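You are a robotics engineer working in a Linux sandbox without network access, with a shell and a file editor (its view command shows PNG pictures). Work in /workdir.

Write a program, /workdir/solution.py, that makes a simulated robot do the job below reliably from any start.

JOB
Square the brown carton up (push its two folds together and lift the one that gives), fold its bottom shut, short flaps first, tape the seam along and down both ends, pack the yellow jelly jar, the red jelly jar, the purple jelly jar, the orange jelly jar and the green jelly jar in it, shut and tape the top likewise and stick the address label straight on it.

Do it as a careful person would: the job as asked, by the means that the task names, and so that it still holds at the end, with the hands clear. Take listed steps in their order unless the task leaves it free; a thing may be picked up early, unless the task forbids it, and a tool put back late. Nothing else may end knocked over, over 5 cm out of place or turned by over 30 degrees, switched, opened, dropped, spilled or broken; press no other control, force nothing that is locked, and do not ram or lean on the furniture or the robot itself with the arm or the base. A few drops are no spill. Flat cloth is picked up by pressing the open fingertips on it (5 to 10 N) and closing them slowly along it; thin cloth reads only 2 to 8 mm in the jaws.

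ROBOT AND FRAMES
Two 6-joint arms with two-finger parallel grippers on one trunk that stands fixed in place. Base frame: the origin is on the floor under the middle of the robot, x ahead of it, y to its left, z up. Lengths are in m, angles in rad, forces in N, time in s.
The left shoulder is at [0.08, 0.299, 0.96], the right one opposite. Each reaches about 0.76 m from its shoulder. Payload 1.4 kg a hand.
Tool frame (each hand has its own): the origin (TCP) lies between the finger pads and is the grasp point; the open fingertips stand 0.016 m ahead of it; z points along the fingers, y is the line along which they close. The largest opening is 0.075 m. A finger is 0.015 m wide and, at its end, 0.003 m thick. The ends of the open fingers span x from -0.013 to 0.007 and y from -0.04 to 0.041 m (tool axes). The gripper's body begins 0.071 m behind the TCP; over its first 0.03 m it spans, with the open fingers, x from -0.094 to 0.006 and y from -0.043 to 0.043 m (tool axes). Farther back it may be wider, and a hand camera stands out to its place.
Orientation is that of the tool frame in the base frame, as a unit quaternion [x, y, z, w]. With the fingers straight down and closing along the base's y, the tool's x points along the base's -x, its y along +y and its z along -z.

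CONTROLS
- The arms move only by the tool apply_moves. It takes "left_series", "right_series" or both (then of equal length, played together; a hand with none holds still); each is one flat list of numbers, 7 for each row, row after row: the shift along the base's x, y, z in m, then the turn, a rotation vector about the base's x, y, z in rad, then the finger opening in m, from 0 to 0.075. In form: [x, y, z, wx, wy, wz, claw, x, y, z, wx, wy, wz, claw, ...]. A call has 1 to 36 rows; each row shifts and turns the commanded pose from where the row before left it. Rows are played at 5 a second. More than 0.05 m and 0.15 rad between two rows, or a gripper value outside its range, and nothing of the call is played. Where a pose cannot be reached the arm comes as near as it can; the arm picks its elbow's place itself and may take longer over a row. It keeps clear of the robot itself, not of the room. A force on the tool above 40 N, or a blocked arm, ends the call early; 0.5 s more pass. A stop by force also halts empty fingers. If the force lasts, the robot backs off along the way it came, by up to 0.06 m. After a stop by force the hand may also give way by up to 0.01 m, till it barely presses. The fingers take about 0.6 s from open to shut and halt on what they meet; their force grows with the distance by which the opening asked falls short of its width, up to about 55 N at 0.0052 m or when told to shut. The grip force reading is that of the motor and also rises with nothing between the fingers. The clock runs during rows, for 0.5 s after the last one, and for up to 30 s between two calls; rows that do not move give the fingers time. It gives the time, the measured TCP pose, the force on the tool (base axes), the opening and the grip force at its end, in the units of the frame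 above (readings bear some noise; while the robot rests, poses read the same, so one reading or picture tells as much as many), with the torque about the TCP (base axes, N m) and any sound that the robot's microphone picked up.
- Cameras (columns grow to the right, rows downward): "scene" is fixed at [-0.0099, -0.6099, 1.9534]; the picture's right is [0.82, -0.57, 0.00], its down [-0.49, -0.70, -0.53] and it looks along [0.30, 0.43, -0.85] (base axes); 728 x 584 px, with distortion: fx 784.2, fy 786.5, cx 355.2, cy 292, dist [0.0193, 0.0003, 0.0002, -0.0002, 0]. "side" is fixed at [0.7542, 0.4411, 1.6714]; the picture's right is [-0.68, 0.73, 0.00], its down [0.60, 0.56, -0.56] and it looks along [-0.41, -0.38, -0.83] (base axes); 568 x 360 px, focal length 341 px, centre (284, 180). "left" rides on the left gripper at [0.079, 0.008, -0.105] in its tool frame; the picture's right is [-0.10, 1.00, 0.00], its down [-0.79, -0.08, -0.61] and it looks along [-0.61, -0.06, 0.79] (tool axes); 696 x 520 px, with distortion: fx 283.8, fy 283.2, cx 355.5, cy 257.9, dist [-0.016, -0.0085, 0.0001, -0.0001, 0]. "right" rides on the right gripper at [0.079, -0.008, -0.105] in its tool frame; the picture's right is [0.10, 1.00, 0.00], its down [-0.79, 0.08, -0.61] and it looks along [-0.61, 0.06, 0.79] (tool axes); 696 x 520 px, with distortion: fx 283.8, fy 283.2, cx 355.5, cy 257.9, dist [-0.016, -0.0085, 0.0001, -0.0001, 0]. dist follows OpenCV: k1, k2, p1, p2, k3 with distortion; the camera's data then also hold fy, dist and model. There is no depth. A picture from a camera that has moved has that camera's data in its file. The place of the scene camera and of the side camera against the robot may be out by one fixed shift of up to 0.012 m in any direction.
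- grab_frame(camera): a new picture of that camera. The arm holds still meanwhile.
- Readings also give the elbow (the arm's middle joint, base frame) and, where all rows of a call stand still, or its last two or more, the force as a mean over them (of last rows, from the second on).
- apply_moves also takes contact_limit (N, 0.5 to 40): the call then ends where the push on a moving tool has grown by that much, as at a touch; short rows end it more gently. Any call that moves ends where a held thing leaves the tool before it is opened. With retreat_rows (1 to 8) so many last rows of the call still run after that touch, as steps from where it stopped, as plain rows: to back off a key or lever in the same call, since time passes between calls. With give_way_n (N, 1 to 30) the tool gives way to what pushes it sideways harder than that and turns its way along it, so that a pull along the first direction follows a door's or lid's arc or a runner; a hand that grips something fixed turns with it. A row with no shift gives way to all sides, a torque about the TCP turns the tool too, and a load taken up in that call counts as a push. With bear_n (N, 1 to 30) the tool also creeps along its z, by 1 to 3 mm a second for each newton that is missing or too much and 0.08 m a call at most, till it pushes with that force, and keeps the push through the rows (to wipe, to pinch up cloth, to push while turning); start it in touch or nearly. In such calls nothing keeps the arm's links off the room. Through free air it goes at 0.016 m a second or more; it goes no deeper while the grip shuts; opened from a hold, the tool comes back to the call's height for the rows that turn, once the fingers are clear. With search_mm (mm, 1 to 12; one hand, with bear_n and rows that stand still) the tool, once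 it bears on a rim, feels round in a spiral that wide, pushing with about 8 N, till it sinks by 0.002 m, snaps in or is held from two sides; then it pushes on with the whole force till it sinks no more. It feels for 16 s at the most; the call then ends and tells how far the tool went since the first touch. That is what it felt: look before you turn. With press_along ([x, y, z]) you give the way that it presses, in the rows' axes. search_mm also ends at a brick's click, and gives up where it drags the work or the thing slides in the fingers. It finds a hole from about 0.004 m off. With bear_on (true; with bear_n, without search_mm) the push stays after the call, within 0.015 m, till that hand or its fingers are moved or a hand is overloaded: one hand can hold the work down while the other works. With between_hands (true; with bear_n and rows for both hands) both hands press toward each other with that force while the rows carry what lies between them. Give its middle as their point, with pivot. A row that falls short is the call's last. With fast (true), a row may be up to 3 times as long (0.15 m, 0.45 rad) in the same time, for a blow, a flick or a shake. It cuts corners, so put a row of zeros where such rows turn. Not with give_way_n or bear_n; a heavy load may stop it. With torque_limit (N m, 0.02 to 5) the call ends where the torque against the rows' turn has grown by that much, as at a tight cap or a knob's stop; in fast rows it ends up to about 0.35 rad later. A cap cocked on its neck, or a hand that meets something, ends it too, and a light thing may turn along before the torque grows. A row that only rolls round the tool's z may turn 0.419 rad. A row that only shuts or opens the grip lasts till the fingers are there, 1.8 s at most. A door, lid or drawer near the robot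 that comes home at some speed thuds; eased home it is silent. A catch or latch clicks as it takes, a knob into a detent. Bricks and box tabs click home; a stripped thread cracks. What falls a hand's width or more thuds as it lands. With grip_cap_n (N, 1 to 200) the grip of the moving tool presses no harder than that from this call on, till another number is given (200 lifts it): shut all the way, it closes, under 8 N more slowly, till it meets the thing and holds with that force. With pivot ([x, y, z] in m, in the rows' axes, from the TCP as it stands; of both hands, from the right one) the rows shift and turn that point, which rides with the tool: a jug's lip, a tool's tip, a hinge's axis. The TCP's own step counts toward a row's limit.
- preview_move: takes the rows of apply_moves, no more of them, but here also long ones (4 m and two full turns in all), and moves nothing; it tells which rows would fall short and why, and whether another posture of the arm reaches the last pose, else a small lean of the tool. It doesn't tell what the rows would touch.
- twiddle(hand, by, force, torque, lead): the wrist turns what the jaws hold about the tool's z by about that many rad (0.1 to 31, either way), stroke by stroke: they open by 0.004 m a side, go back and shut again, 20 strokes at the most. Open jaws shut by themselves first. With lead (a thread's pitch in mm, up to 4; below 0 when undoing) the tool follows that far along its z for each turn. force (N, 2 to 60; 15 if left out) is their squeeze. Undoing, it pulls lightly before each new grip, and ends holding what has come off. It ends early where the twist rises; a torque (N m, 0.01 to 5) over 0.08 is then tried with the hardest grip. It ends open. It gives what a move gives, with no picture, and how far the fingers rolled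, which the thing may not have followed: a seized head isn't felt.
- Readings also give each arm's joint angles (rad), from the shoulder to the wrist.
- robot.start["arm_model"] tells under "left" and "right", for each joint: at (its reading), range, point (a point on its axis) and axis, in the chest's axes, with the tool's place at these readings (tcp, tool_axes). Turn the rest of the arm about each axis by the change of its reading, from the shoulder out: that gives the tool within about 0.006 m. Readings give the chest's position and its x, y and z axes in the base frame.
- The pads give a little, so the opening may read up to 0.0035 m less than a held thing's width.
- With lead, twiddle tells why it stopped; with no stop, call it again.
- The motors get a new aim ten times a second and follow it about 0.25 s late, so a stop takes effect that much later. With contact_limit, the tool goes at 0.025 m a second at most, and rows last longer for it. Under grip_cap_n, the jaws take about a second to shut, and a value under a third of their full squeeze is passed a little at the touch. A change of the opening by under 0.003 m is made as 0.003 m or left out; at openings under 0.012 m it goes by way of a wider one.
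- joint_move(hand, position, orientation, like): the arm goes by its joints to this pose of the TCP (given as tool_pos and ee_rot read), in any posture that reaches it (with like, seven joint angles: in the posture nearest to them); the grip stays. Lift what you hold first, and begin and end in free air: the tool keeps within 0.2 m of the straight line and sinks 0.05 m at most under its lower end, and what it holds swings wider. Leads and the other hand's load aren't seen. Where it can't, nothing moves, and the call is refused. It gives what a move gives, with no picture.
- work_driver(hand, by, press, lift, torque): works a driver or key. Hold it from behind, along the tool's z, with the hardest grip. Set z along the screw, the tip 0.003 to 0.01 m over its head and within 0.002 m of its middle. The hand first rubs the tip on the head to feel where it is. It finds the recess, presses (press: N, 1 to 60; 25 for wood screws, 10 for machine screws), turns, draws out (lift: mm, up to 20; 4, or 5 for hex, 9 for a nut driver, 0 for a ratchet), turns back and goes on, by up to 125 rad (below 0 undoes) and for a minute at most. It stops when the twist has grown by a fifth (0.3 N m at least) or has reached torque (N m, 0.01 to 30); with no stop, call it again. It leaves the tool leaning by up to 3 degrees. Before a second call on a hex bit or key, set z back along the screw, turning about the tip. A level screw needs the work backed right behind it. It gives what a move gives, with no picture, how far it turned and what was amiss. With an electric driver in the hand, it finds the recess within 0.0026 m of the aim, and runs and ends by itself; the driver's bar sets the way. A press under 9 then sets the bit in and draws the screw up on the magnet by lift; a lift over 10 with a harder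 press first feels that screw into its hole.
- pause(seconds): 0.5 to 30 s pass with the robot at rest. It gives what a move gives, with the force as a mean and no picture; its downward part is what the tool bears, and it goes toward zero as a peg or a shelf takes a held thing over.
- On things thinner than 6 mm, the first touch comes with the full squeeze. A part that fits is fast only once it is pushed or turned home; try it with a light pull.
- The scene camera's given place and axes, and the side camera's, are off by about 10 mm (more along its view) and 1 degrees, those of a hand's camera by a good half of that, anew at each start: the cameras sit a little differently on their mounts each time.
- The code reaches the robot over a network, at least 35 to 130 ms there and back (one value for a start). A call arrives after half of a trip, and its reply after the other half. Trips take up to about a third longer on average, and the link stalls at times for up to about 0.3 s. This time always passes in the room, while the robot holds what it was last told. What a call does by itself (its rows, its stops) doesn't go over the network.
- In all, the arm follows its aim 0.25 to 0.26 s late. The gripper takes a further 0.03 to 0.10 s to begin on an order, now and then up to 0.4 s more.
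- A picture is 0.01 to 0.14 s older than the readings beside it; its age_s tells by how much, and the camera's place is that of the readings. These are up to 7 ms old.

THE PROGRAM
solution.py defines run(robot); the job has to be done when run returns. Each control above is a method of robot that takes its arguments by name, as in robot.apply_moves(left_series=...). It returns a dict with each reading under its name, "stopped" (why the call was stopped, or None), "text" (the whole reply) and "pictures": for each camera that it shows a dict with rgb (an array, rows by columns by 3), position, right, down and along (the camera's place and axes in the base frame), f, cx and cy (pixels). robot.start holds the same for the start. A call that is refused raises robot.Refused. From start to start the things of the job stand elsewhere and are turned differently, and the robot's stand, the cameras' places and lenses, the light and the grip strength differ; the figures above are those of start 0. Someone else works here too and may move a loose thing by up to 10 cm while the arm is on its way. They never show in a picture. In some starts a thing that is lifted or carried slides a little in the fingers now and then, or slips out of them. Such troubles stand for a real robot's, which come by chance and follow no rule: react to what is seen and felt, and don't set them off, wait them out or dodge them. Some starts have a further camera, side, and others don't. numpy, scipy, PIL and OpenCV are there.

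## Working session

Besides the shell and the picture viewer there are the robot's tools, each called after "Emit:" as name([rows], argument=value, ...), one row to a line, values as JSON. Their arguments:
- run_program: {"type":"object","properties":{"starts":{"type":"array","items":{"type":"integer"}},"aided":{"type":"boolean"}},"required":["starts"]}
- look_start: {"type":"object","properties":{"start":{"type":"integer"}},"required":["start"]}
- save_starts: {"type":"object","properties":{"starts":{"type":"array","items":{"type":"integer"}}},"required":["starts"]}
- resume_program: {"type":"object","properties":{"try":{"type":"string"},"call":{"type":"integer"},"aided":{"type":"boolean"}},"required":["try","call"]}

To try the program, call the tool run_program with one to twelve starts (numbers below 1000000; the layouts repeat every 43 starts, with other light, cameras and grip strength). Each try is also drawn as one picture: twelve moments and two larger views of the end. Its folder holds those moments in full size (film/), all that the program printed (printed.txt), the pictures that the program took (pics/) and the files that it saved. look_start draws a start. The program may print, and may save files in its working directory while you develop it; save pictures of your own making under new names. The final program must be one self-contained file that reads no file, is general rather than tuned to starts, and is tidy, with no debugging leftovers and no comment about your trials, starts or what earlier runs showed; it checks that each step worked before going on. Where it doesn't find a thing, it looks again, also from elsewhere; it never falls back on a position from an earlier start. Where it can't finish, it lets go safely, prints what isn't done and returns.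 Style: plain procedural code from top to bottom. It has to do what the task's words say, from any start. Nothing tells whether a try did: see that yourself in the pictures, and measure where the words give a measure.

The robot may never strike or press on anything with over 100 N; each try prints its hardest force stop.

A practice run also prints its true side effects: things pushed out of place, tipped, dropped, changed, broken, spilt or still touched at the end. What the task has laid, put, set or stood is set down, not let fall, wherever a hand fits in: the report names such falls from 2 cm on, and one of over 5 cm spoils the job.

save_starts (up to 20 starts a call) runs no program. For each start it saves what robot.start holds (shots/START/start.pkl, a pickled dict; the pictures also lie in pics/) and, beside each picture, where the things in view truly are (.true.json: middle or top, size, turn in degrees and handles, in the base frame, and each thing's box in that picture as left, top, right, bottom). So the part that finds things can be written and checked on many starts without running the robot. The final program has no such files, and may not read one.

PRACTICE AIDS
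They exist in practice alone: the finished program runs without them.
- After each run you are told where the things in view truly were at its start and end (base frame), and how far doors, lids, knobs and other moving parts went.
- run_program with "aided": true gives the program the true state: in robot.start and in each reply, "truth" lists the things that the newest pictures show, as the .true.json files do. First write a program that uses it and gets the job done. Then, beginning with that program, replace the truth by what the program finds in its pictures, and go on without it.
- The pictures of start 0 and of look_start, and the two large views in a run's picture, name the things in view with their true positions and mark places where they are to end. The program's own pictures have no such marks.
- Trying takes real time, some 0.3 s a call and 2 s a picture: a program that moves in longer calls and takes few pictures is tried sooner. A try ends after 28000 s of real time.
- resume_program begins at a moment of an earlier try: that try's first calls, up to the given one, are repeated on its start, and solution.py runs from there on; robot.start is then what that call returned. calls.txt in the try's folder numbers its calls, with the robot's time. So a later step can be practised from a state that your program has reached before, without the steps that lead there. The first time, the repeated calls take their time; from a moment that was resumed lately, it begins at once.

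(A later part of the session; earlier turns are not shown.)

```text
truly, at the start (base frame, m): brown carton middle [0.405, 0.157, 0.742], turned -70.0 degrees; jelly jar middle [0.577, 0.444, 0.772], turned -117.0 degrees; brown carton inside top [0.363, 0.141, 0.818], turned -70.0 degrees; jelly jar middle [0.491, 0.373, 0.772], turned -78.0 degrees; jelly jar middle [0.473, 0.448, 0.772], turned -176.0 degrees; jelly jar middle [0.392, -0.538, 0.772], turned -51.0 degrees; jelly jar middle [0.462, -0.402, 0.772], turned -53.0 degrees; address label middle [0.586, 0.25, 0.815], turned -95.0 degrees; red tape gun middle [0.501, -0.274, 0.769], turned -5.0 degrees; parcel twine middle [0.61, -0.49, 0.778], turned -90.0 degrees; gift tag box middle [0.57, 0.535, 0.755], turned -82.0 degrees; brown carton left bottom flap middle [0.313, 0.16, 0.748], turned to 0.0 degrees (shut 90.0, open 0.0); brown carton left wall middle [0.393, 0.19, 0.748], turned to 2.0 degrees (shut 90.0, open 0.0); brown carton left top flap middle [0.472, 0.219, 0.748], turned to 0.0 degrees (shut 90.0, open 0.0); brown carton right bottom flap middle [0.389, -0.046, 0.744], turned to -0.0 degrees (shut 90.0, open 0.0); brown carton front bottom flap middle [0.321, 0.126, 0.742], turned to 0.0 degrees (shut 90.0, open 0.0)
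truly, at the end (base frame, m): brown carton middle [0.344, -0.112, 0.829], turned -90.0 degrees; jelly jar middle [0.577, 0.444, 0.772], turned -117.0 degrees; brown carton inside top [0.294, -0.112, 0.755], turned -90.0 degrees; jelly jar middle [0.491, 0.373, 0.772], turned -78.0 degrees; jelly jar middle [0.473, 0.448, 0.772], turned -176.0 degrees; jelly jar middle [0.392, -0.538, 0.772], turned -51.0 degrees; jelly jar middle [0.462, -0.402, 0.772], turned -53.0 degrees; address label middle [0.584, 0.255, 0.815], turned -98.0 degrees; brown carton right top flap middle [0.238, -0.226, 0.872], turned to -1.3 degrees (shut 90.0, open 0.0); brown carton front top flap middle [0.306, -0.112, 0.909], turned to -0.8 degrees (shut 90.0, open 0.0); brown carton right wall middle [0.274, -0.225, 0.796], turned to 88.3 degrees (shut 90.0, open 0.0); brown carton back top flap middle [0.168, -0.116, 0.843], turned to 1.5 degrees (shut 90.0, open 0.0); brown carton front bottom flap middle [0.331, -0.112, 0.766], turned to 89.9 degrees (shut 90.0, open 0.0); brown carton back wall middle [0.205, -0.116, 0.762], turned to 91.7 degrees (shut 90.0, open 0.0); brown carton left top flap middle [0.238, -0.001, 0.872], turned to -0.6 degrees (shut 90.0, open 0.0); brown carton back bottom flap middle [0.261, -0.116, 0.733], turned to 89.9 degrees (shut 90.0, open 0.0)
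truly, parts that move: brown carton left bottom flap turns from 90 (shut) to 0 (open) degrees: 0 at the start, 0 to 102 on the way, 90 at the end; brown carton left wall turns from 90 (shut) to 0 (open) degrees: 2 at the start, 2 to 107 on the way, 88.3 at the end; brown carton left top flap turns from 90 (shut) to 0 (open) degrees: 0 at the start, -0.7 to 0 on the way, -0.6 at the end; brown carton right bottom flap turns from 90 (shut) to 0 (open) degrees: -0 at the start, -1.5 to 98.8 on the way, 89.9 at the end; brown carton front bottom flap turns from 90 (shut) to 0 (open) degrees: 0 at the start, -14.6 to 90.3 on the way, 89.9 at the end; brown carton front top flap turns from 90 (shut) to 0 (open) degrees: 0 at the start, -16.5 to 5.3 on the way, -0.8 at the end; brown carton back bottom flap turns from 90 (shut) to 0 (open) degrees: 0 at the start, -10.5 to 90.3 on the way, 89.9 at the end; brown carton back wall turns from 90 (shut) to 0 (open) degrees: 178 at the start, 73 to 178 on the way, 91.7 at the end
shut and tape: a move was stopped (stopped in row 16 (right hand): the held thing left the tool; the commanded pose is now the measured one)
turn over: a move was stopped (out of reach)
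turn over: the carton is not to be seen
turn over: the carton is not to be seen
turn over: the carton is not to be seen
turn over: the carton is not to be seen

start 72: the program ran to its end; ended at 695 s after 380 calls; force stops 0; side effects: none; picture: runs/126_start72/film.png
truly, at the start (base frame, m): brown carton middle [0.531, -0.134, 0.742], turned -101.0 degrees; jelly jar middle [0.426, 0.252, 0.772], turned -111.0 degrees; brown carton inside top [0.487, -0.125, 0.818], turned -101.0 degrees; jelly jar middle [0.39, 0.053, 0.772], turned -41.0 degrees; jelly jar middle [0.397, 0.387, 0.772], turned 24.0 degrees; jelly jar middle [0.411, -0.617, 0.772], turned -58.0 degrees; jelly jar middle [0.526, -0.633, 0.772], turned -31.0 degrees; address label middle [0.562, 0.119, 0.815], turned -66.0 degrees; brown carton back bottom flap middle [0.415, -0.264, 0.751], turned to 0.0 degrees (shut 90.0, open 0.0); gift tag box middle [0.62, 0.385, 0.755], turned -82.0 degrees; brown carton right wall middle [0.496, -0.315, 0.744], turned to 2.0 degrees (shut 90.0, open 0.0); brown carton back wall middle [0.502, -0.281, 0.751], turned to 178.0 degrees (shut 90.0, open 0.0)
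truly, at the end (base frame, m): brown carton middle [0.325, 0.035, 0.866], turned -111.0 degrees; jelly jar middle [0.457, 0.317, 0.773], turned -26.0 degrees; brown carton inside top [0.397, 0.007, 0.911], turned -111.0 degrees; jelly jar middle [0.356, 0.315, 0.773], turned -2.0 degrees; jelly jar middle [0.397, 0.387, 0.772], turned 24.0 degrees; jelly jar middle [0.411, -0.617, 0.772], turned -58.0 degrees; jelly jar middle [0.526, -0.633, 0.772], turned -31.0 degrees; address label middle [0.562, 0.119, 0.815], turned -66.0 degrees; brown carton right bottom flap middle [0.369, -0.071, 0.932], turned to 60.9 degrees (shut 90.0, open 0.0); brown carton right wall middle [0.355, -0.102, 0.866], turned to 86.5 degrees (shut 90.0, open 0.0); brown carton front bottom flap middle [0.324, 0.035, 0.955], turned to -1.1 degrees (shut 90.0, open 0.0); brown carton left bottom flap middle [0.422, 0.077, 0.932], turned to 60.1 degrees (shut 90.0, open 0.0); brown carton left wall middle [0.435, 0.107, 0.866], turned to 86.5 degrees (shut 90.0, open 0.0); brown carton right top flap middle [0.355, -0.101, 0.782], turned to 0.5 degrees (shut 90.0, open 0.0); brown carton back bottom flap middle [0.466, -0.029, 0.955], turned to -1.4 degrees (shut 90.0, open 0.0); brown carton left top flap middle [0.436, 0.108, 0.782], turned to -1.2 degrees (shut 90.0, open 0.0)
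truly, parts that move: brown carton back bottom flap turns from 90 (shut) to 0 (open) degrees: 0 at the start, -11.8 to 11.5 on the way, -1.4 at the end; brown carton right wall turns from 90 (shut) to 0 (open) degrees: 2 at the start, 2 to 92.7 on the way, 86.5 at the end; brown carton back wall turns from 90 (shut) to 0 (open) degrees: 178 at the start, 72.2 to 178 on the way, 93.5 at the end; brown carton back top flap turns from 90 (shut) to 0 (open) degrees: 0 at the start, -0.3 to 1.5 on the way, 1 at the end; brown carton front bottom flap turns from 90 (shut) to 0 (open) degrees: 0 at the start, -9.5 to 0 on the way, -1.1 at the end; brown carton left bottom flap turns from 90 (shut) to 0 (open) degrees: 0 at the start, 0 to 103.7 on the way, 60.1 at the end; brown carton right bottom flap turns from 90 (shut) to 0 (open) degrees: -0 at the start, -0.1 to 105.9 on the way, 60.9 at the end; brown carton left wall turns from 90 (shut) to 0 (open) degrees: 2 at the start, 2 to 107.8 on the way, 86.5 at the end
shut and tape: the far flap is jammed
shut and tape: a flap was missed
shut and tape: the carton is not to be seen
shut and tape: the carton is not to be seen
shut and tape: the carton is not to be seen

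start 77: the program ran to its end; ended at 1536 s after 791 calls; force stops 0; side effects: none; picture: runs/126_start77/film.png
truly, at the start (base frame, m): brown carton middle [0.4, 0.048, 0.743], turned -109.0 degrees; jelly jar middle [0.625, 0.21, 0.772], turned -7.0 degrees; brown carton inside top [0.357, 0.062, 0.82], turned -109.0 degrees; jelly jar middle [0.356, 0.357, 0.772], turned 75.0 degrees; jelly jar middle [0.371, 0.535, 0.772], turned 155.0 degrees; jelly jar middle [0.406, -0.455, 0.772], turned -54.0 degrees; jelly jar middle [0.4, -0.371, 0.772], turned -110.0 degrees; address label middle [0.58, 0.36, 0.815], turned -96.0 degrees; red tape gun middle [0.485, -0.212, 0.769], turned 11.0 degrees; brown carton right top flap middle [0.421, -0.155, 0.745], turned to 0.3 degrees (shut 90.0, open 0.0); brown carton right wall middle [0.341, -0.127, 0.744], turned to 2.0 degrees (shut 90.0, open 0.0); parcel twine middle [0.61, -0.44, 0.778], turned -90.0 degrees; brown carton right bottom flap middle [0.26, -0.1, 0.744], turned to -0.0 degrees (shut 90.0, open 0.0); brown carton back top flap middle [0.436, -0.123, 0.751], turned to 0.2 degrees (shut 90.0, open 0.0); brown carton back wall middle [0.352, -0.094, 0.751], turned to 178.0 degrees (shut 90.0, open 0.0); brown carton back bottom flap middle [0.268, -0.066, 0.75], turned to 0.0 degrees (shut 90.0, open 0.0)
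truly, at the end (base frame, m): brown carton middle [0.5, -0.018, 0.792], turned -120.0 degrees; jelly jar middle [0.456, 0.093, 0.78], turned -140.0 degrees; brown carton inside top [0.433, 0.02, 0.748], turned -120.0 degrees; jelly jar middle [0.382, -0.038, 0.78], turned 125.0 degrees; jelly jar middle [0.417, 0.028, 0.776], turned -2.0 degrees; jelly jar middle [0.45, -0.035, 0.779], turned 112.0 degrees; jelly jar middle [0.494, 0.033, 0.78], turned 54.0 degrees; address label middle [0.58, 0.36, 0.815], turned -96.0 degrees; brown carton back top flap middle [0.365, 0.054, 0.881], turned to 0.9 degrees (shut 90.0, open 0.0); brown carton right top flap middle [0.394, -0.045, 0.845], turned to 81.1 degrees (shut 90.0, open 0.0); brown carton right wall middle [0.376, -0.079, 0.792], turned to 88.1 degrees (shut 90.0, open 0.0); brown carton left top flap middle [0.47, 0.082, 0.841], turned to 87.6 degrees (shut 90.0, open 0.0); brown carton back wall middle [0.364, 0.054, 0.792], turned to 91.9 degrees (shut 90.0, open 0.0); brown carton left wall middle [0.488, 0.115, 0.792], turned to 88.1 degrees (shut 90.0, open 0.0); red tape gun middle [0.505, -0.205, 0.769], turned 0.0 degrees; brown carton front top flap middle [0.484, -0.009, 0.876], turned to 29.2 degrees (shut 90.0, open 0.0)
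truly, parts that move: brown carton right top flap turns from 90 (shut) to 0 (open) degrees: 0.3 at the start, 0.3 to 109.7 on the way, 81.1 at the end; brown carton right wall turns from 90 (shut) to 0 (open) degrees: 2 at the start, 2 to 92.6 on the way, 88.1 at the end; brown carton right bottom flap turns from 90 (shut) to 0 (open) degrees: -0 at the start, -1.1 to 107 on the way, 89.7 at the end; brown carton back top flap turns from 90 (shut) to 0 (open) degrees: 0.2 at the start, -8.4 to 5.5 on the way, 0.9 at the end; brown carton back wall turns from 90 (shut) to 0 (open) degrees: 178 at the start, 71.1 to 178 on the way, 91.9 at the end; brown carton back bottom flap turns from 90 (shut) to 0 (open) degrees: 0 at the start, -12.5 to 90.3 on the way, 90 at the end; brown carton left bottom flap turns from 90 (shut) to 0 (open) degrees: 0 at the start, 0 to 102.1 on the way, 89.7 at the end; brown carton left wall turns from 90 (shut) to 0 (open) degrees: 2 at the start, 2 to 108.9 on the way, 88.1 at the end
shut and tape: a flap did not fold
shut and tape: a flap did not fold
shut and tape: a flap did not fold
shut and tape: a flap did not fold
shut and tape: a flap did not fold
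shut and tape: a flap did not fold
```

```bash
cd /workdir; ls; wc -l src/*; cat logs.sh; ls runs | grep 126
```

```text
build.py
cache
dev
last.sh
lay.py
logs.sh
pics
runs
shots
solution.py
src
start0
two.sh
v
z.sh
   247 src/a_base.py
   296 src/b_motion.py
   105 src/c_room.py
    37 src/d_carton.py
   174 src/e_see.py
   191 src/f_find.py
    59 src/g_plan.py
    81 src/h_look.py
   206 src/i_open.py
   237 src/j_close.py
    82 src/k_carry.py
   249 src/l_tape.py
    37 src/m_turn.py
   154 src/n_jars.py
    79 src/o_label.py
   162 src/p_job.py
  2396 total
#!/bin/bash
# logs of all tries of the newest run (or run $1)
P=${1:-$(ls runs | sort -V | tail -1 | cut -d_ -f1)}
for R in $(ls -d /workdir/runs/${P}_* | sort -V); do echo "== $(basename $R)"; grep -v '^/' $R/log.txt | grep -E "${G:-.}" | cut -c1-${W:-200} | tail -${N:-40}; done
126_start45
126_start47
126_start49
126_start50
126_start52
126_start53
126_start54
126_start56
126_start62
126_start66
126_start72
126_start77
```

```bash
cd /workdir; cat src/a_base* src/b_motion* src/c_room*
```

```text
from contextlib import suppress
from types import SimpleNamespace

import cv2
import numpy as np
from scipy import ndimage
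from scipy.linalg import block_diag
from scipy.optimize import least_squares
from scipy.sparse import coo_matrix
from scipy.sparse.csgraph import connected_components
from scipy.spatial.distance import cdist
from scipy.spatial.transform import Rotation

LEFT, RIGHT, SCENE = "left", "right", "scene"
HANDS = (LEFT, RIGHT)
SIDE, OTHER = {LEFT: 1.0, RIGHT: -1.0}, {LEFT: RIGHT, RIGHT: LEFT}
EX, EY, EZ = np.eye(3)
rad = np.radians


# ---------------------------------------------------------------- small geometry

def vec(*values):
    return np.array(values, float)


def unit(v):
    return np.asarray(v, float) / np.linalg.norm(v)


def turn(rotvec):
    return Rotation.from_rotvec(rotvec).as_matrix()


def rotvec(R):
    return Rotation.from_matrix(R).as_rotvec()


def rot_x(a):
    c, s = np.cos(a), np.sin(a)
    return np.array([[1, 0, 0], [0, c, -s], [0, s, c]])


def rot_y(a):
    c, s = np.cos(a), np.sin(a)
    return np.array([[c, 0, s], [0, 1, 0], [-s, 0, c]])


def rot_z(a):
    c, s = np.cos(a), np.sin(a)
    return np.array([[c, -s, 0], [s, c, 0], [0, 0, 1]])


def yaw_of(R):
    return np.degrees(np.arctan2(R[1, 0], R[0, 0]))


def tool_axes(z, x):
    """Tool orientation with the fingers along z and the camera's side toward x."""
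    z = unit(z)
    x = unit(np.asarray(x, float) - z * np.dot(x, z))
    return np.column_stack([x, np.cross(z, x), z])


def pointing(yaw=0.0, tilt=0.0, roll=0.0):
    """Fingers down, tilted outward along the heading yaw, then rolled (degrees)."""
    return rot_z(rad(yaw)) @ rot_y(-rad(tilt)) @ np.diag([-1.0, 1.0, -1.0]) @ rot_z(-rad(roll))


# ---------------------------------------------------------------- arm kinematics
# Joints: base yaw, shoulder, elbow, wrist pitch, wrist yaw, roll.

ARM_BASE = {LEFT: vec(0.06, 0.3, 0.96), RIGHT: vec(0.06, -0.3, 0.96)}
SHOULDER, UPPER_ARM, FOREARM, WRIST = 0.02, 0.264, vec(0.245, 0, 0.06), 0.074
WRIST_TO_TCP = vec(0.044, 0, 0.1663)
TOOL_AT_ZERO = rot_y(np.pi / 2)
JOINT_LOW = vec(-2.5, -1.536, 0.035, -1.536, -1.536, -2.059)
JOINT_HIGH = vec(2.5, 2.059, 3.054, 1.536, 1.536, 2.059)
BACKLASH = rad([0.135, 0, 0, 0, 0.03, 0.035])
STIFFNESS, LEVERS = vec(80, 80, 80, 10, 10, 10), vec(0.6, 0.6, 0.55, 0.26, 0.19, 0.08)
FLEX = rad([0.03, 0.03, 0.025, 0.25, 0.65, 0.3])
MOST_GIVE = 0.095
WIDE, TIP, NO_PUSH, NO_LOAD = 0.075, vec(0, 0, 0.016), np.zeros(6), (0.0, np.zeros(3))


def links(hand, q):
    """Shoulder, elbow and wrist with the axes of the links that follow them, then the tool's pose."""
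    A = rot_z(q[0])
    shoulder, upper = ARM_BASE[hand] + A[:, 0] * SHOULDER, A @ rot_y(q[1])
    elbow, fore = shoulder + upper[:, 2] * UPPER_ARM, upper @ rot_y(q[2] - np.pi / 2)
    wrist, last = elbow + fore @ FOREARM, fore @ rot_y(q[3])
    R = last @ rot_z(q[4]) @ rot_x(q[5]) @ TOOL_AT_ZERO
    return (shoulder, upper), (elbow, fore), (wrist, last), (wrist + last[:, 0] * WRIST + R @ WRIST_TO_TCP, R)


def forward(hand, q):
    return links(hand, q)[3]


def inverse(hand, p, R):
    """Joint angles for a pose, and by how much the arm could still stretch."""
    w = p - R @ WRIST_TO_TCP - ARM_BASE[hand]
    yaw = np.arctan2(w[1], w[0])
    M = rot_z(-yaw) @ R @ TOOL_AT_ZERO.T
    side = np.arcsin(np.clip(M[1, 0], -1, 1))
    pitch = (np.arctan2(-M[2, 0], M[0, 0]) + np.pi / 2) % (2 * np.pi) - np.pi / 2
    N = (rot_y(pitch) @ rot_z(side)).T @ M
    out = np.hypot(w[0], w[1]) - WRIST * np.cos(pitch) - SHOULDER
    up = w[2] + WRIST * np.sin(pitch)
    a, b, d = UPPER_ARM, np.linalg.norm(FOREARM), np.hypot(out, up)
    shoulder = np.pi / 2 - np.arctan2(up, out) - np.arccos(np.clip((a * a + d * d - b * b) / (2 * a * d), -1, 1))
    elbow = np.arccos(np.clip((d * d - a * a - b * b) / (2 * a * b), -1, 1)) + np.arctan2(FOREARM[2], FOREARM[0])
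    q = vec(yaw, shoulder, elbow, pitch - shoulder - elbow + np.pi / 2, side, np.arctan2(N[2, 1], N[1, 1]))
    return q, a + b - d


def joint_readings(hand, reply):
    j, s = reply[hand + "_joint angles"], SIDE[hand]
    return vec(-s * j[0], j[1], j[3], j[4], s * (j[5] - np.pi / 2), -s * j[6])


def sag(q):
    """How far the links hang behind their motors under the arm's own weight."""
    forearm = q[1] + q[2] - np.pi / 2
    pitch = forearm + q[3]
    on_yaw = -0.48 * np.sin(pitch) * np.sin(q[4])
    on_pitch = np.cos(pitch) * (1.14 + 0.48 * np.cos(q[4]))
    on_elbow = on_pitch + 20.3 * (rot_y(forearm) @ FOREARM)[0]
    on_shoulder = on_elbow + 8.5 * np.sin(q[1])
    return rad([0, 0.3 + 0.03 * on_shoulder, 0.15 + 0.025 * on_elbow, 0.25 * on_pitch + 0.15 * np.tanh(on_pitch / 0.03),
                0.65 * on_yaw + 0.06 * np.tanh(on_yaw / 0.03), 0])


# ---------------------------------------------------------------- cameras

def lens(picture):
    K = np.array([[picture["f"], 0, picture["cx"]], [0, picture.get("fy", picture["f"]), picture["cy"]], [0, 0, 1]])
    return K, np.array(picture.get("dist", np.zeros(5)), float)


def camera_axes(picture):
    return Rotation.from_matrix(np.column_stack([picture["right"], picture["down"], picture["along"]])).as_matrix()


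def normalised(picture, pixels):
    K, dist = lens(picture)
    xy = cv2.undistortPoints(np.asarray(pixels, float).reshape(-1, 1, 2), K, dist).reshape(-1, 2)
    return np.column_stack([xy, np.ones(len(xy))])


def features(picture):
    grey = cv2.createCLAHE(2.0, (6, 6)).apply(cv2.cvtColor(picture["rgb"], cv2.COLOR_RGB2GRAY))
    mask = np.full(grey.shape, 255, np.uint8)
    fingers = np.array([[-105, -55], [-55, -55], [-60, 100], [50, 100], [45, -55], [95, -55],
                        [235, 110], [205, 400], [-235, 400], [-255, 110]])
    cv2.fillPoly(mask, [(fingers * picture["f"] / 284 + [picture["cx"], picture["cy"]]).astype(np.int32)], 0)
    points, descriptors = cv2.SIFT_create(1800, contrastThreshold=0.02).detectAndCompute(grey, mask)
    if len(points) < 10:
        return np.zeros((0, 3)), np.zeros((0, 128), np.float32)
    return normalised(picture, [k.pt for k in points]), np.sqrt(descriptors / descriptors.sum(1, keepdims=True))


def matches(a, b):
    """Index pairs of the features that two pictures share and that fit one rigid motion."""
    if min(len(a[0]), len(b[0])) < 10:
        return []
    likeness = a[1] @ b[1].T
    rows, best = np.arange(len(likeness)), likeness.argmax(1)
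    mutual = likeness.argmax(0)[best] == rows
    first = likeness[rows, best].copy()
    likeness[rows, best] = 0
    keep = np.flatnonzero(mutual & (1 - first < 0.6 * (1 - likeness.max(1))))
    if len(keep) < 15:
        return []
    _, fits = cv2.findEssentialMat(a[0][keep, :2], b[0][best[keep], :2], np.eye(3), cv2.RANSAC, 0.999, 0.003, 400)
    if fits is None or fits.sum() < 12:
        return []
    return [(k, best[k]) for k in keep[fits[:, 0] > 0]]


def tracks(views):
    """For each feature seen in several views: its ray in each view, and which views show it."""
    found = [features(v) for v in views]
    first = np.cumsum([0] + [len(f[0]) for f in found])
    links = np.array([(first[i] + a, first[j] + b) for i in range(len(views)) for j in range(i)
                      for a, b in matches(found[i], found[j])], int).reshape(-1, 2)
    count, track = connected_components(coo_matrix((np.ones(len(links)), links.T), (first[-1], first[-1])), False)
    view = np.repeat(np.arange(len(views)), np.diff(first))
    rays, seen = np.ones((count, len(views), 3)), np.zeros((count, len(views)), int)
    rays[track, view] = np.vstack([f[0] for f in found])
    np.add.at(seen, (track, view), 1)
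    keep = (seen.max(1) == 1) & (seen.sum(1) >= 2)
    return rays[keep], seen[keep] > 0


def hand_camera_pose(view, errors):
    """True place and axes of a hand's camera, given that arm's twelve errors."""
    q = view["joints"]
    p, R = forward(view["hand"], q + sag(q) + view["slack"] + errors[:6])
    return p + R @ (view["mount"][0] + errors[6:9]), R @ turn(errors[9:12]) @ view["mount"][1]


def solve_errors(views):
    """Bundle adjustment: the joint offsets and camera mounts under which all shared features line up."""
    n = len(views)
    rays, seen = tracks(views)
    spread = np.r_[np.tile(np.r_[rad([2, 0.2, 0.2, 4, 4, 3]), [0.004] * 3, rad([0.5] * 3)], 2),
                   np.tile([0.0003] * 3 + [0.001] * 3, n)]

    def poses(x):
        out = [hand_camera_pose(v, x[:12] if v["hand"] == LEFT else x[12:24]) for v in views]
        own = x[24:].reshape(n, 6)
        return np.array([c for c, _ in out]) + own[:, :3], turn(own[:, 3:]) @ np.array([A for _, A in out])

    x = np.zeros(len(spread))
    for step, scale in enumerate(np.repeat([20, 8, 3, 1.5, 1.0, 0.7, 0.7], 4)):
        place, axes = poses(x)
        if step <= 16 and step % 4 == 0:
            d = np.einsum("nij,pnj->pni", axes, rays / np.linalg.norm(rays, axis=2, keepdims=True))
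            across = (np.eye(3) - d[..., None] * d[..., None, :]) * seen[..., None, None]
            points = np.linalg.solve(across.sum(1) + 1e-9 * np.eye(3), (across @ place[..., None]).sum(1))[..., 0]
        offset = points[:, None] - place
        local = np.einsum("nji,pnj->pni", axes, offset)
        depth = np.maximum(local[..., 2:], 0.05)
        miss = 284 * (local[..., :2] / depth - rays[..., :2])
        size = np.linalg.norm(miss, axis=2)
        ahead = ~(seen & (local[..., 2] < 0.08)).any(1, keepdims=True)
        w = seen * ahead / np.hypot(scale, size)
        by_point = 284 * (w[..., None] / depth)[..., None] * (
            axes.transpose(0, 2, 1)[:, :2] - (local[..., :2] / depth)[..., None] * axes[:, None, :, 2])
        by_pose = np.concatenate([-by_point, np.cross(by_point, offset[:, :, None])], 3)
        miss *= w[..., None]
        slack = np.linalg.inv(np.einsum("pnki,pnkj->pij", by_point, by_point) + 0.25 * np.eye(3))
        shared = np.einsum("pnki,pnkj->pnij", by_pose, by_point).reshape(len(rays), 6 * n, 3)
        pull = np.einsum("pnki,pnk->pi", by_point, miss)
        H = block_diag(*np.einsum("pnki,pnkj->nij", by_pose, by_pose)) - np.tensordot(shared @ slack, shared, ([0, 2], [0, 2]))
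        g = np.einsum("pnki,pnk->ni", by_pose, miss).ravel() - np.einsum("pai,pi->a", shared @ slack, pull)
        chain = np.eye(6 * n, len(x), 24)
        for k in range(24):
            p, A = poses(x + 1e-5 * (np.arange(len(x)) == k))
            chain[:, k] = np.column_stack([p - place, rotvec(A @ axes.transpose(0, 2, 1))]).ravel() / 1e-5
        H = chain.T @ H @ chain + np.diag(spread ** -2)
        dx = -np.linalg.solve(H, chain.T @ g + x / spread ** 2)
        x += dx
        points -= np.einsum("pij,pj->pi", slack, pull + np.einsum("pai,a->pi", shared, chain @ dx))
    fits = seen & ahead & (size < 1.0)
    return {LEFT: x[:12], RIGHT: x[12:24]}, np.linalg.inv(H)[:24, :24], points[fits.sum(1) >= 3]


# ---------------------------------------------------------------- moving the arms
# Poses are given as they truly are; the arm's errors are taken out on the way to the robot.

S = SimpleNamespace()


class Trouble(Exception):
    """A step did not work."""


def begin(robot):
    S.robot, S.reply, S.box, S.things = robot, robot.start, None, {}
    S.errors = {LEFT: np.zeros(12), RIGHT: np.zeros(12), SCENE: np.zeros(6)}
    S.joints = {h: joint_readings(h, S.reply) for h in HANDS}
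    S.slack = {h: np.zeros(6) for h in HANDS}
    S.trim = {h: np.zeros(6) for h in HANDS}
    S.load = {h: NO_LOAD for h in HANDS}
    S.held = {h: balls() for h in HANDS}
    S.grip = {h: None for h in HANDS}
    S.adrift, S.swaying, S.heard, S.taken_from = set(), False, "", {}
    S.packed, S.untaped, S.tape_holds = {h: [] for h in HANDS}, set(HANDS), False
    S.aim = {h: (None, None, WIDE, NO_PUSH) for h in HANDS}
    S.command = {h: read_pose(h) for h in HANDS}
    S.aim = {h: (*where(h), min(opening(h), WIDE), NO_PUSH) for h in HANDS}


def call(name, **arguments):
    if name == "grab_frame" and S.swaying:
        call("pause", seconds=0.5)
    try:
        reply = getattr(S.robot, name)(**arguments)
    except S.robot.Refused as refusal:
        raise Trouble(f"the robot refused a call ({refusal})")
    S.swaying = name in ("apply_moves", "joint_move")
    S.heard += str(reply.get("heard", ""))
    S.reply = {**S.reply, **reply} if name == "grab_frame" else reply
    for h in HANDS:
        q = joint_readings(h, S.reply)
        S.slack[h] = np.clip(S.slack[h] - (q - S.joints[h]), -BACKLASH, BACKLASH)
        S.joints[h] = q
    return reply


def read_pose(hand):
    return np.array(S.reply[hand + "_tool_pos"]), Rotation.from_quat(S.reply[hand + "_ee_rot"]).as_matrix()


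def where(hand):
    q = S.joints[hand]
    return forward(hand, q + sag(q) + S.slack[hand] + S.errors[hand][:6] - FLEX * torques(hand, q, S.aim[hand][3]))


def opening(hand):
    return S.reply[hand + "_opening"]


def holds(hand, least, most):
    return least < opening(hand) < most and S.reply[hand + "_gripper_force"] > 10


def holds_flap(hand):
    return holds(hand, 0.001, 0.007)


def busy(hand):
    return S.grip[hand] or S.aim[hand][3].any() or holds_flap(hand)


def force(hand):
    return np.array(S.reply.get(hand + "_mean force", S.reply[hand + "_ft_force"]))


def motor_angles(hand, p, R):
    q, stretch = inverse(hand, p, R)
    return q - sag(q) - S.errors[hand][:6], stretch


def reserve(hand, p, R):
    """Least distance of any joint from its limit at this pose; below zero it is out of reach."""
    q, stretch = motor_angles(hand, p, R)
    return min((q - JOINT_LOW).min(), (JOINT_HIGH - q).min(), 8 * stretch)


def reachable(hand, waypoint):
    """The waypoint, turned about the fingertips or the held thing as far as the joints' limits need it."""
    p, R, *rest = waypoint
    if reserve(hand, p, R) > 0.03:
        return waypoint
    spot = S.grip[hand].p if S.grip[hand] else TIP
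    low, high = np.maximum(JOINT_LOW + 0.04, (-3, -3, 0.54, -3, -3, -3)), JOINT_HIGH - 0.04

    def reached(q):
        return forward(hand, q + sag(q) + S.errors[hand][:6])

    def shortfall(q):
        place, axes = reached(q)
        return np.r_[place - p + (axes - R) @ spot, 0.01 * rotvec(axes @ R.T)]

    best = least_squares(shortfall, np.clip(motor_angles(hand, p, R)[0], low, high), bounds=(low, high))
    if np.linalg.norm(best.fun) > 0.012:
        raise Trouble(f"a place is out of the {hand} arm's reach")
    return *reached(best.x), *rest


def jacobian(hand, q):
    """Motion of the fingertips and turn of the hand per joint."""
    p, R = forward(hand, q)
    moved = [forward(hand, q + 1e-5 * d) for d in np.eye(6)]
    return np.column_stack([np.r_[p1 - p + (R1 - R) @ TIP, rotvec(R1 @ R.T)] for p1, R1 in moved]) / 1e-5


def torques(hand, q, push):
    """What the joints exert to push with the fingertips and to bear the hand's load."""
    weight, middle = S.load[hand]
    lever = forward(hand, q)[1] @ (middle - TIP)
    return jacobian(hand, q).T @ (push + weight * np.r_[EZ, np.cross(lever, EZ)])


def command_for(hand, p, R, push):
    """The pose to command so that the soft arm rests at p, R while it exerts push."""
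    q = motor_angles(hand, p, R)[0]
    if push.any() or S.load[hand][0]:
        give = torques(hand, q, push) * (1 / STIFFNESS + FLEX)
        q = q + give / max(1, np.linalg.norm(jacobian(hand, q)[:3] @ give) / MOST_GIVE)
    return forward(hand, np.clip(q + S.trim[hand], JOINT_LOW, JOINT_HIGH))


def pose(hand, p=None, R=None, claw=None, push=None):
    """A waypoint; what is left out stays as the hand is aimed now."""
    if push is not None and len(push) == 3:
        push = np.r_[push, 0, 0, 0]
    return tuple(old if new is None else new for old, new in zip(S.aim[hand], (p, R, claw, push)))


def blend(a, b, share):
    return a[0] + share * (b[0] - a[0]), turn(share * rotvec(b[1] @ a[1].T)) @ a[1]


def between(a, b, share):
    return *blend(a, b, share), b[2], a[3] + share * (b[3] - a[3])


def rows_along(paths, speed):
    """Rows for hands that pass their waypoints together, at speed m/s."""
    rows, last = {h: [] for h in paths}, {h: S.aim[h] for h in paths}
    for k in range(max(map(len, paths.values()))):
        goal = {h: reachable(h, path[min(k, len(path) - 1)]) for h, path in paths.items()}
        count = max(max(np.linalg.norm(goal[h][0] - last[h][0]) / (speed / 5), np.linalg.norm(goal[h][3] - last[h][3]) / 3,
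                        np.linalg.norm(rotvec(goal[h][1] @ last[h][1].T)) / min(0.13, 0.05 + speed / 2)) for h in paths)
        count = max(1, int(np.ceil(count - 1e-6)))
        for h in paths:
            rows[h] += [between(last[h], goal[h], (i + 1) / count) for i in range(count)]
        last = goal
    return rows


def aim_here(hand):
    """Aims the hand where it is, and gives the command that keeps it there."""
    S.trim[hand], S.aim[hand] = np.zeros(6), (*where(hand), S.aim[hand][2], NO_PUSH)
    return command_for(hand, *S.aim[hand][:2], NO_PUSH)


def play(rows):
    for first in range(0, len(next(iter(rows.values()))), 36):
        series, commands = {}, {}
        for h in rows:
            commands[h], numbers = [S.command[h]], []
            for p, R, claw, push in rows[h][first:first + 36]:
                (p0, R0), (p1, R1) = commands[h][-1], command_for(h, p, R, push)
                share = 1 / max(1, np.linalg.norm(p1 - p0) / 0.049, np.linalg.norm(rotvec(R1 @ R0.T)) / 0.148)
                shift, spin = share * (p1 - p0), share * rotvec(R1 @ R0.T)
                commands[h].append((p0 + shift, turn(spin) @ R0))
                numbers += [*shift, *spin, np.clip(claw, 0, WIDE)]
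            series[h + "_series"] = [float(v) for v in numbers]
        stopped = call("apply_moves", **series)["stopped"]
        for h in rows:
            S.command[h], S.aim[h] = commands[h][-1], rows[h][:first + 36][-1]
            if any(key.startswith(h + " hand out of reach") for key in S.reply):
                S.adrift.add(h)
                stopped = stopped or (off_aim(h) > 0.025 and "out of reach")
        if stopped:
            for h in HANDS:
                S.adrift.add(h)
                S.command[h] = aim_here(h)
            raise Trouble(f"a move was stopped ({stopped})")


def move_both(paths, speed=0.2):
    play(rows_along(paths, speed))


def together(*steps, speed):
    move_both({h: [step[h] for step in steps] for h in HANDS}, speed)


def move(hand, *path, speed=0.2):
    move_both({hand: path}, speed)


def push_with(hand, push):
    move(hand, pose(hand, push=push))


def shift(hand, by, claw=None, speed=0.2):
    move(hand, pose(hand, S.aim[hand][0] + by, claw=claw), speed=speed)


def miss(hand, in_depth=False):
    """By how much the fingertips and the hand's turn fall short of their aim; along its push only if in_depth."""
    (p, R), (goal, axes, _, push) = where(hand), S.aim[hand]
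    short = goal - p + (axes - R) @ TIP
    if push[:3].any() and not in_depth:
        short -= unit(push[:3]) * (short @ unit(push[:3]))
    return np.r_[short, rotvec(axes @ R.T)]


def off_aim(hand, in_depth=False):
    return np.linalg.norm(miss(hand, in_depth) * (1, 1, 1, 0.1, 0.1, 0.1))


def settle(*hands, within=0.0015, most=6, in_depth=False):
    """Nudges the motors, with up to most newtons, until friction and load no longer keep the hands off their aims."""
    for _ in range(5):
        off = [h for h in hands if off_aim(h, in_depth) > within]
        if not off:
            return
        for h in off:
            J = jacobian(h, S.joints[h])
            trim = S.trim[h] + 0.8 * np.linalg.solve(J.T @ J + 1e-5 * np.eye(6), J.T @ miss(h, in_depth))
            S.trim[h] = trim / max(1, np.max(abs(trim * STIFFNESS) / (most * LEVERS)))
        move_both({h: [S.aim[h]] * 2 for h in off})


def ease(*hands):
    """The hands stay, but push no more."""
    for hand in hands:
        S.trim[hand] = np.zeros(6)
    move_both({h: [pose(h, push=NO_PUSH)] * 2 for h in hands})


def anchor(hand):
    """In free air: makes the robot's commanded pose known again."""
    S.adrift.discard(hand)
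    p, R = aim_here(hand)
    with suppress(Trouble):
        call("joint_move", hand=hand, position=p.tolist(), orientation=Rotation.from_matrix(R).as_quat().tolist())
        S.command[hand] = p, R


def look(camera, picture=None):
    """A picture with what is needed to place it."""
    view = dict(picture or call("grab_frame", camera=camera)["pictures"][camera], hand=camera)
    view["smooth"] = cv2.GaussianBlur(view["rgb"].astype(np.float32), (0, 0), 0.7)
    view["arms"] = np.vstack([pose_balls(h, (*where(h), opening(h))) for h in HANDS if h != camera])
    if camera in HANDS:
        q = S.joints[camera]
        p, R = forward(camera, q)
        view.update(joints=q, slack=S.slack[camera] - FLEX * torques(camera, q, S.aim[camera][3]), claw=opening(camera),
                    mount=(R.T @ (view["position"] - p), R.T @ camera_axes(view)))
    return place_view(view)


def place_view(view):
    errors = S.errors[view["hand"]]
    if view["hand"] in HANDS:
        view["place"], view["axes"] = hand_camera_pose(view, errors)
    else:
        view["place"], view["axes"] = view["position"] + errors[:3], turn(errors[3:]) @ camera_axes(view)
    view["free"] = free_pixels(view)
    return view


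# x, y, z of the left hand, its tilt outward, its lean and its roll; the right hand mirrors them.
SURVEY = [(0.29, 0.42, 1.00, -8, 0, -35), (0.29, 0.44, 0.95, 25, -15, 10), (0.43, 0.34, 1.04, 30, -15, -50),
          (0.35, 0.24, 0.95, 35, -35, -90), (0.39, 0.15, 0.97, 10, -30, -70), (0.47, 0.20, 1.02, 27, -5, 80),
          (0.37, 0.27, 0.93, 25, -10, 70), (0.24, 0.23, 0.95, 50, 25, 80), (0.30, 0.22, 1.02, 5, 10, 0)]


def survey_pose(hand, x, y, z, tilt, lean, roll):
    s = SIDE[hand]
    R = rot_z(np.arctan2(s * (y - 0.3), x - 0.06)) @ rot_y(-rad(tilt)) @ rot_x(rad(s * lean)) @ pointing() @ rot_z(rad(s * roll))
    return vec(x, s * y, z), R, WIDE, NO_PUSH


def calibrate():
    """Looks over the table from many sides and learns the arms' errors from the pictures."""
    views = [look(h, S.robot.start["pictures"][h]) for h in HANDS]
    for entry in SURVEY:
        move_both({h: [survey_pose(h, *entry)] * 2 for h in HANDS})
        views += [look(h) for h in HANDS]
    errors, S.doubt, S.points = solve_errors(views)
    S.errors.update(errors)
    S.aim = {h: (*where(h), WIDE, NO_PUSH) for h in HANDS}
    return [place_view(v) for v in views]


# ---------------------------------------------------------------- keeping clear
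# The arms are balls (x, y, z, radius); everything else is boxes (middle, axes, half sizes).

def balls(*rows):
    return np.array(rows, float).reshape(-1, 4)


UPPER_BALLS = balls(*[(0, 0, z, 0.045) for z in (0.09, 0.15, 0.21, 0.264)])
FORE_BALLS = balls(*[(x, 0, 0.06, 0.036) for x in (0.03, 0.08, 0.13, 0.18)])
WRIST_BALLS = balls((0, 0.015, 0, 0.04), (0, -0.015, 0, 0.04), (0.03, 0, 0.06, 0.03), (WRIST, 0, 0.07, 0.04))
PALM_BALLS = balls(*[(x, y, -0.058, 0.02) for x in (-0.01, -0.044, -0.078) for y in (-0.028, 0.028)],
                   *[(-0.044, 0, z, 0.036) for z in (-0.09, -0.125, -0.16, -0.185)],
                   (0.015, 0, -0.112, 0.012), (0.045, 0, -0.112, 0.012), (0.085, 0.01, -0.112, 0.024), (0.085, -0.01, -0.112, 0.024))
FINGER_BALLS = balls((0, 0.002, 0.011, 0.006), *[(x, 0.006, -0.004, 0.008) for x in (0.001, -0.014, -0.029)],
                     *[(x, 0.01, -0.022, 0.012) for x in (-0.003, -0.027, -0.05)],
                     *[(x, 0.015, -0.039, 0.016) for x in (-0.007, -0.04, -0.074)])
ROBOT_BOXES = [(vec(0, 0, 0.76), np.eye(3), vec(0.15, 0.41, 0.1)), (vec(-0.02, 0, 1.1), np.eye(3), vec(0.1, 0.12, 0.3))]


def placed(group, p, R):
    return np.column_stack([group[:, :3] @ R.T + p, group[:, 3]])


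def arm_balls(hand, q, claw):
    finger = FINGER_BALLS + (0, claw / 2, 0, 0)
    tool = np.vstack([PALM_BALLS, finger, finger * (1, -1, 1, 1), S.held[hand]])
    return np.vstack([placed(g, *frame) for g, frame in zip((UPPER_BALLS, FORE_BALLS, WRIST_BALLS, tool), links(hand, q))])


def pose_balls(hand, waypoint):
    return arm_balls(hand, inverse(hand, *waypoint[:2])[0], waypoint[2])


def gaps(group, boxes, others=balls()):
    """For each ball, its distance from the nearest box or other ball."""
    gap = np.full(group.shape[:-1], 1.0)
    for middle, axes, half in boxes:
        out = abs((group[..., :3] - middle) @ axes) - half
        gap = np.minimum(gap, np.linalg.norm(np.maximum(out, 0), axis=-1) + np.minimum(out.max(-1), 0))
    if len(others):
        apart = cdist(group[..., :3].reshape(-1, 3), others[:, :3]) - others[:, 3]
        gap = np.minimum(gap, apart.min(1).reshape(gap.shape))
    return gap - group[..., 3]


def slab(top, beyond=-1.0):
    return vec(beyond + 1, 0, top - 0.5), np.eye(3), vec(1, 2, 0.5)


def other_arm(hand):
    return pose_balls(OTHER[hand], S.aim[OTHER[hand]])


def steps_between(corners, step):
    return np.vstack([np.linspace(a, b, 2 + int(abs(b - a).max() / step))[1:] for a, b in zip(corners, corners[1:])])


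def route(hand, goal):
    """Joint angles of a short way to the goal on which every part of the arm keeps or gains room."""
    def sweep(way):
        """The arm's balls along a way, and their room from the arm's own base and from each group of obstacles."""
        swept = np.array([arm_balls(hand, q, claw) for q in way])
        ahead = np.einsum("nbi,in->nb", swept[..., :2] - ARM_BASE[hand][:2], [np.cos(way[:, 0]), np.sin(way[:, 0])])
        from_base = np.where(np.arange(swept.shape[1]) < 12, 1, ahead - swept[..., 3] - 0.052)
        return swept[..., :3], np.array([from_base, *(gaps(swept, *group) for group in groups)])

    def cost(vias):
        corners = np.vstack([ends[0], vias, ends[1]])
        swept, room = sweep(steps_between(corners, 0.09))
        away = np.linalg.norm(swept[:, None] - at_ends, axis=3)
        need = np.minimum(0.03, (room_at_ends[:, None] - 0.006 + 0.15 * away).min(2))
        return np.maximum(need - room, 0).max((1, 2)).sum(), abs(np.diff(corners, axis=0)).max(1).sum()

    claw = max(goal[2], S.aim[hand][2])
    ends = np.array([inverse(hand, *w[:2])[0] for w in (S.aim[hand], goal)])
    groups = [([slab(S.table + CLUTTER, 0.26), slab(S.table + 0.3, BACK)], balls()), (ROBOT_BOXES, balls()),
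              (carton_boxes(), balls()), ([], other_arm(hand))]
    at_ends, room_at_ends = sweep(ends)
    low, high = JOINT_LOW + 0.15 + S.errors[hand][:6], JOINT_HIGH - 0.15 + S.errors[hand][:6]
    best = np.linspace(*ends, 4)[1:3]
    lack, length = cost(best)
    chance = np.random.default_rng(int(S.reply["time_s"]))
    for attempt in range(1500):
        if (attempt == 0 or attempt > 40) and lack < (0.001 if attempt < 500 else 0.008):
            break
        change = chance.normal(0, chance.choice([0.04, 0.12, 0.35]), (2, 6)) * chance.integers(0, 2, (2, 6))
        trial = np.clip(best + (change[0] if attempt % 3 == 0 else change), low, high)
        result = cost(trial)
        if 100 * result[0] + result[1] < 100 * lack + length:
            best, (lack, length) = trial, result
    if lack > 0.012:
        raise Trouble(f"no free way for the {hand} arm")
    return np.vstack([ends[0], best, ends[1]])


def travel(hand, goal, speed=0.25):
    """Takes the hand through free air to a pose."""
    if hand in S.adrift:
        anchor(hand)
    way = steps_between(route(hand, reachable(hand, goal)), 0.12)
    S.trim[hand] = np.zeros(6)
    claws = np.where(np.arange(len(way)) < len(way) // 2, max(goal[2], S.aim[hand][2]), goal[2])
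    move(hand, *[(*forward(hand, q), claw, NO_PUSH) for q, claw in zip(way, claws)], speed=speed)
```

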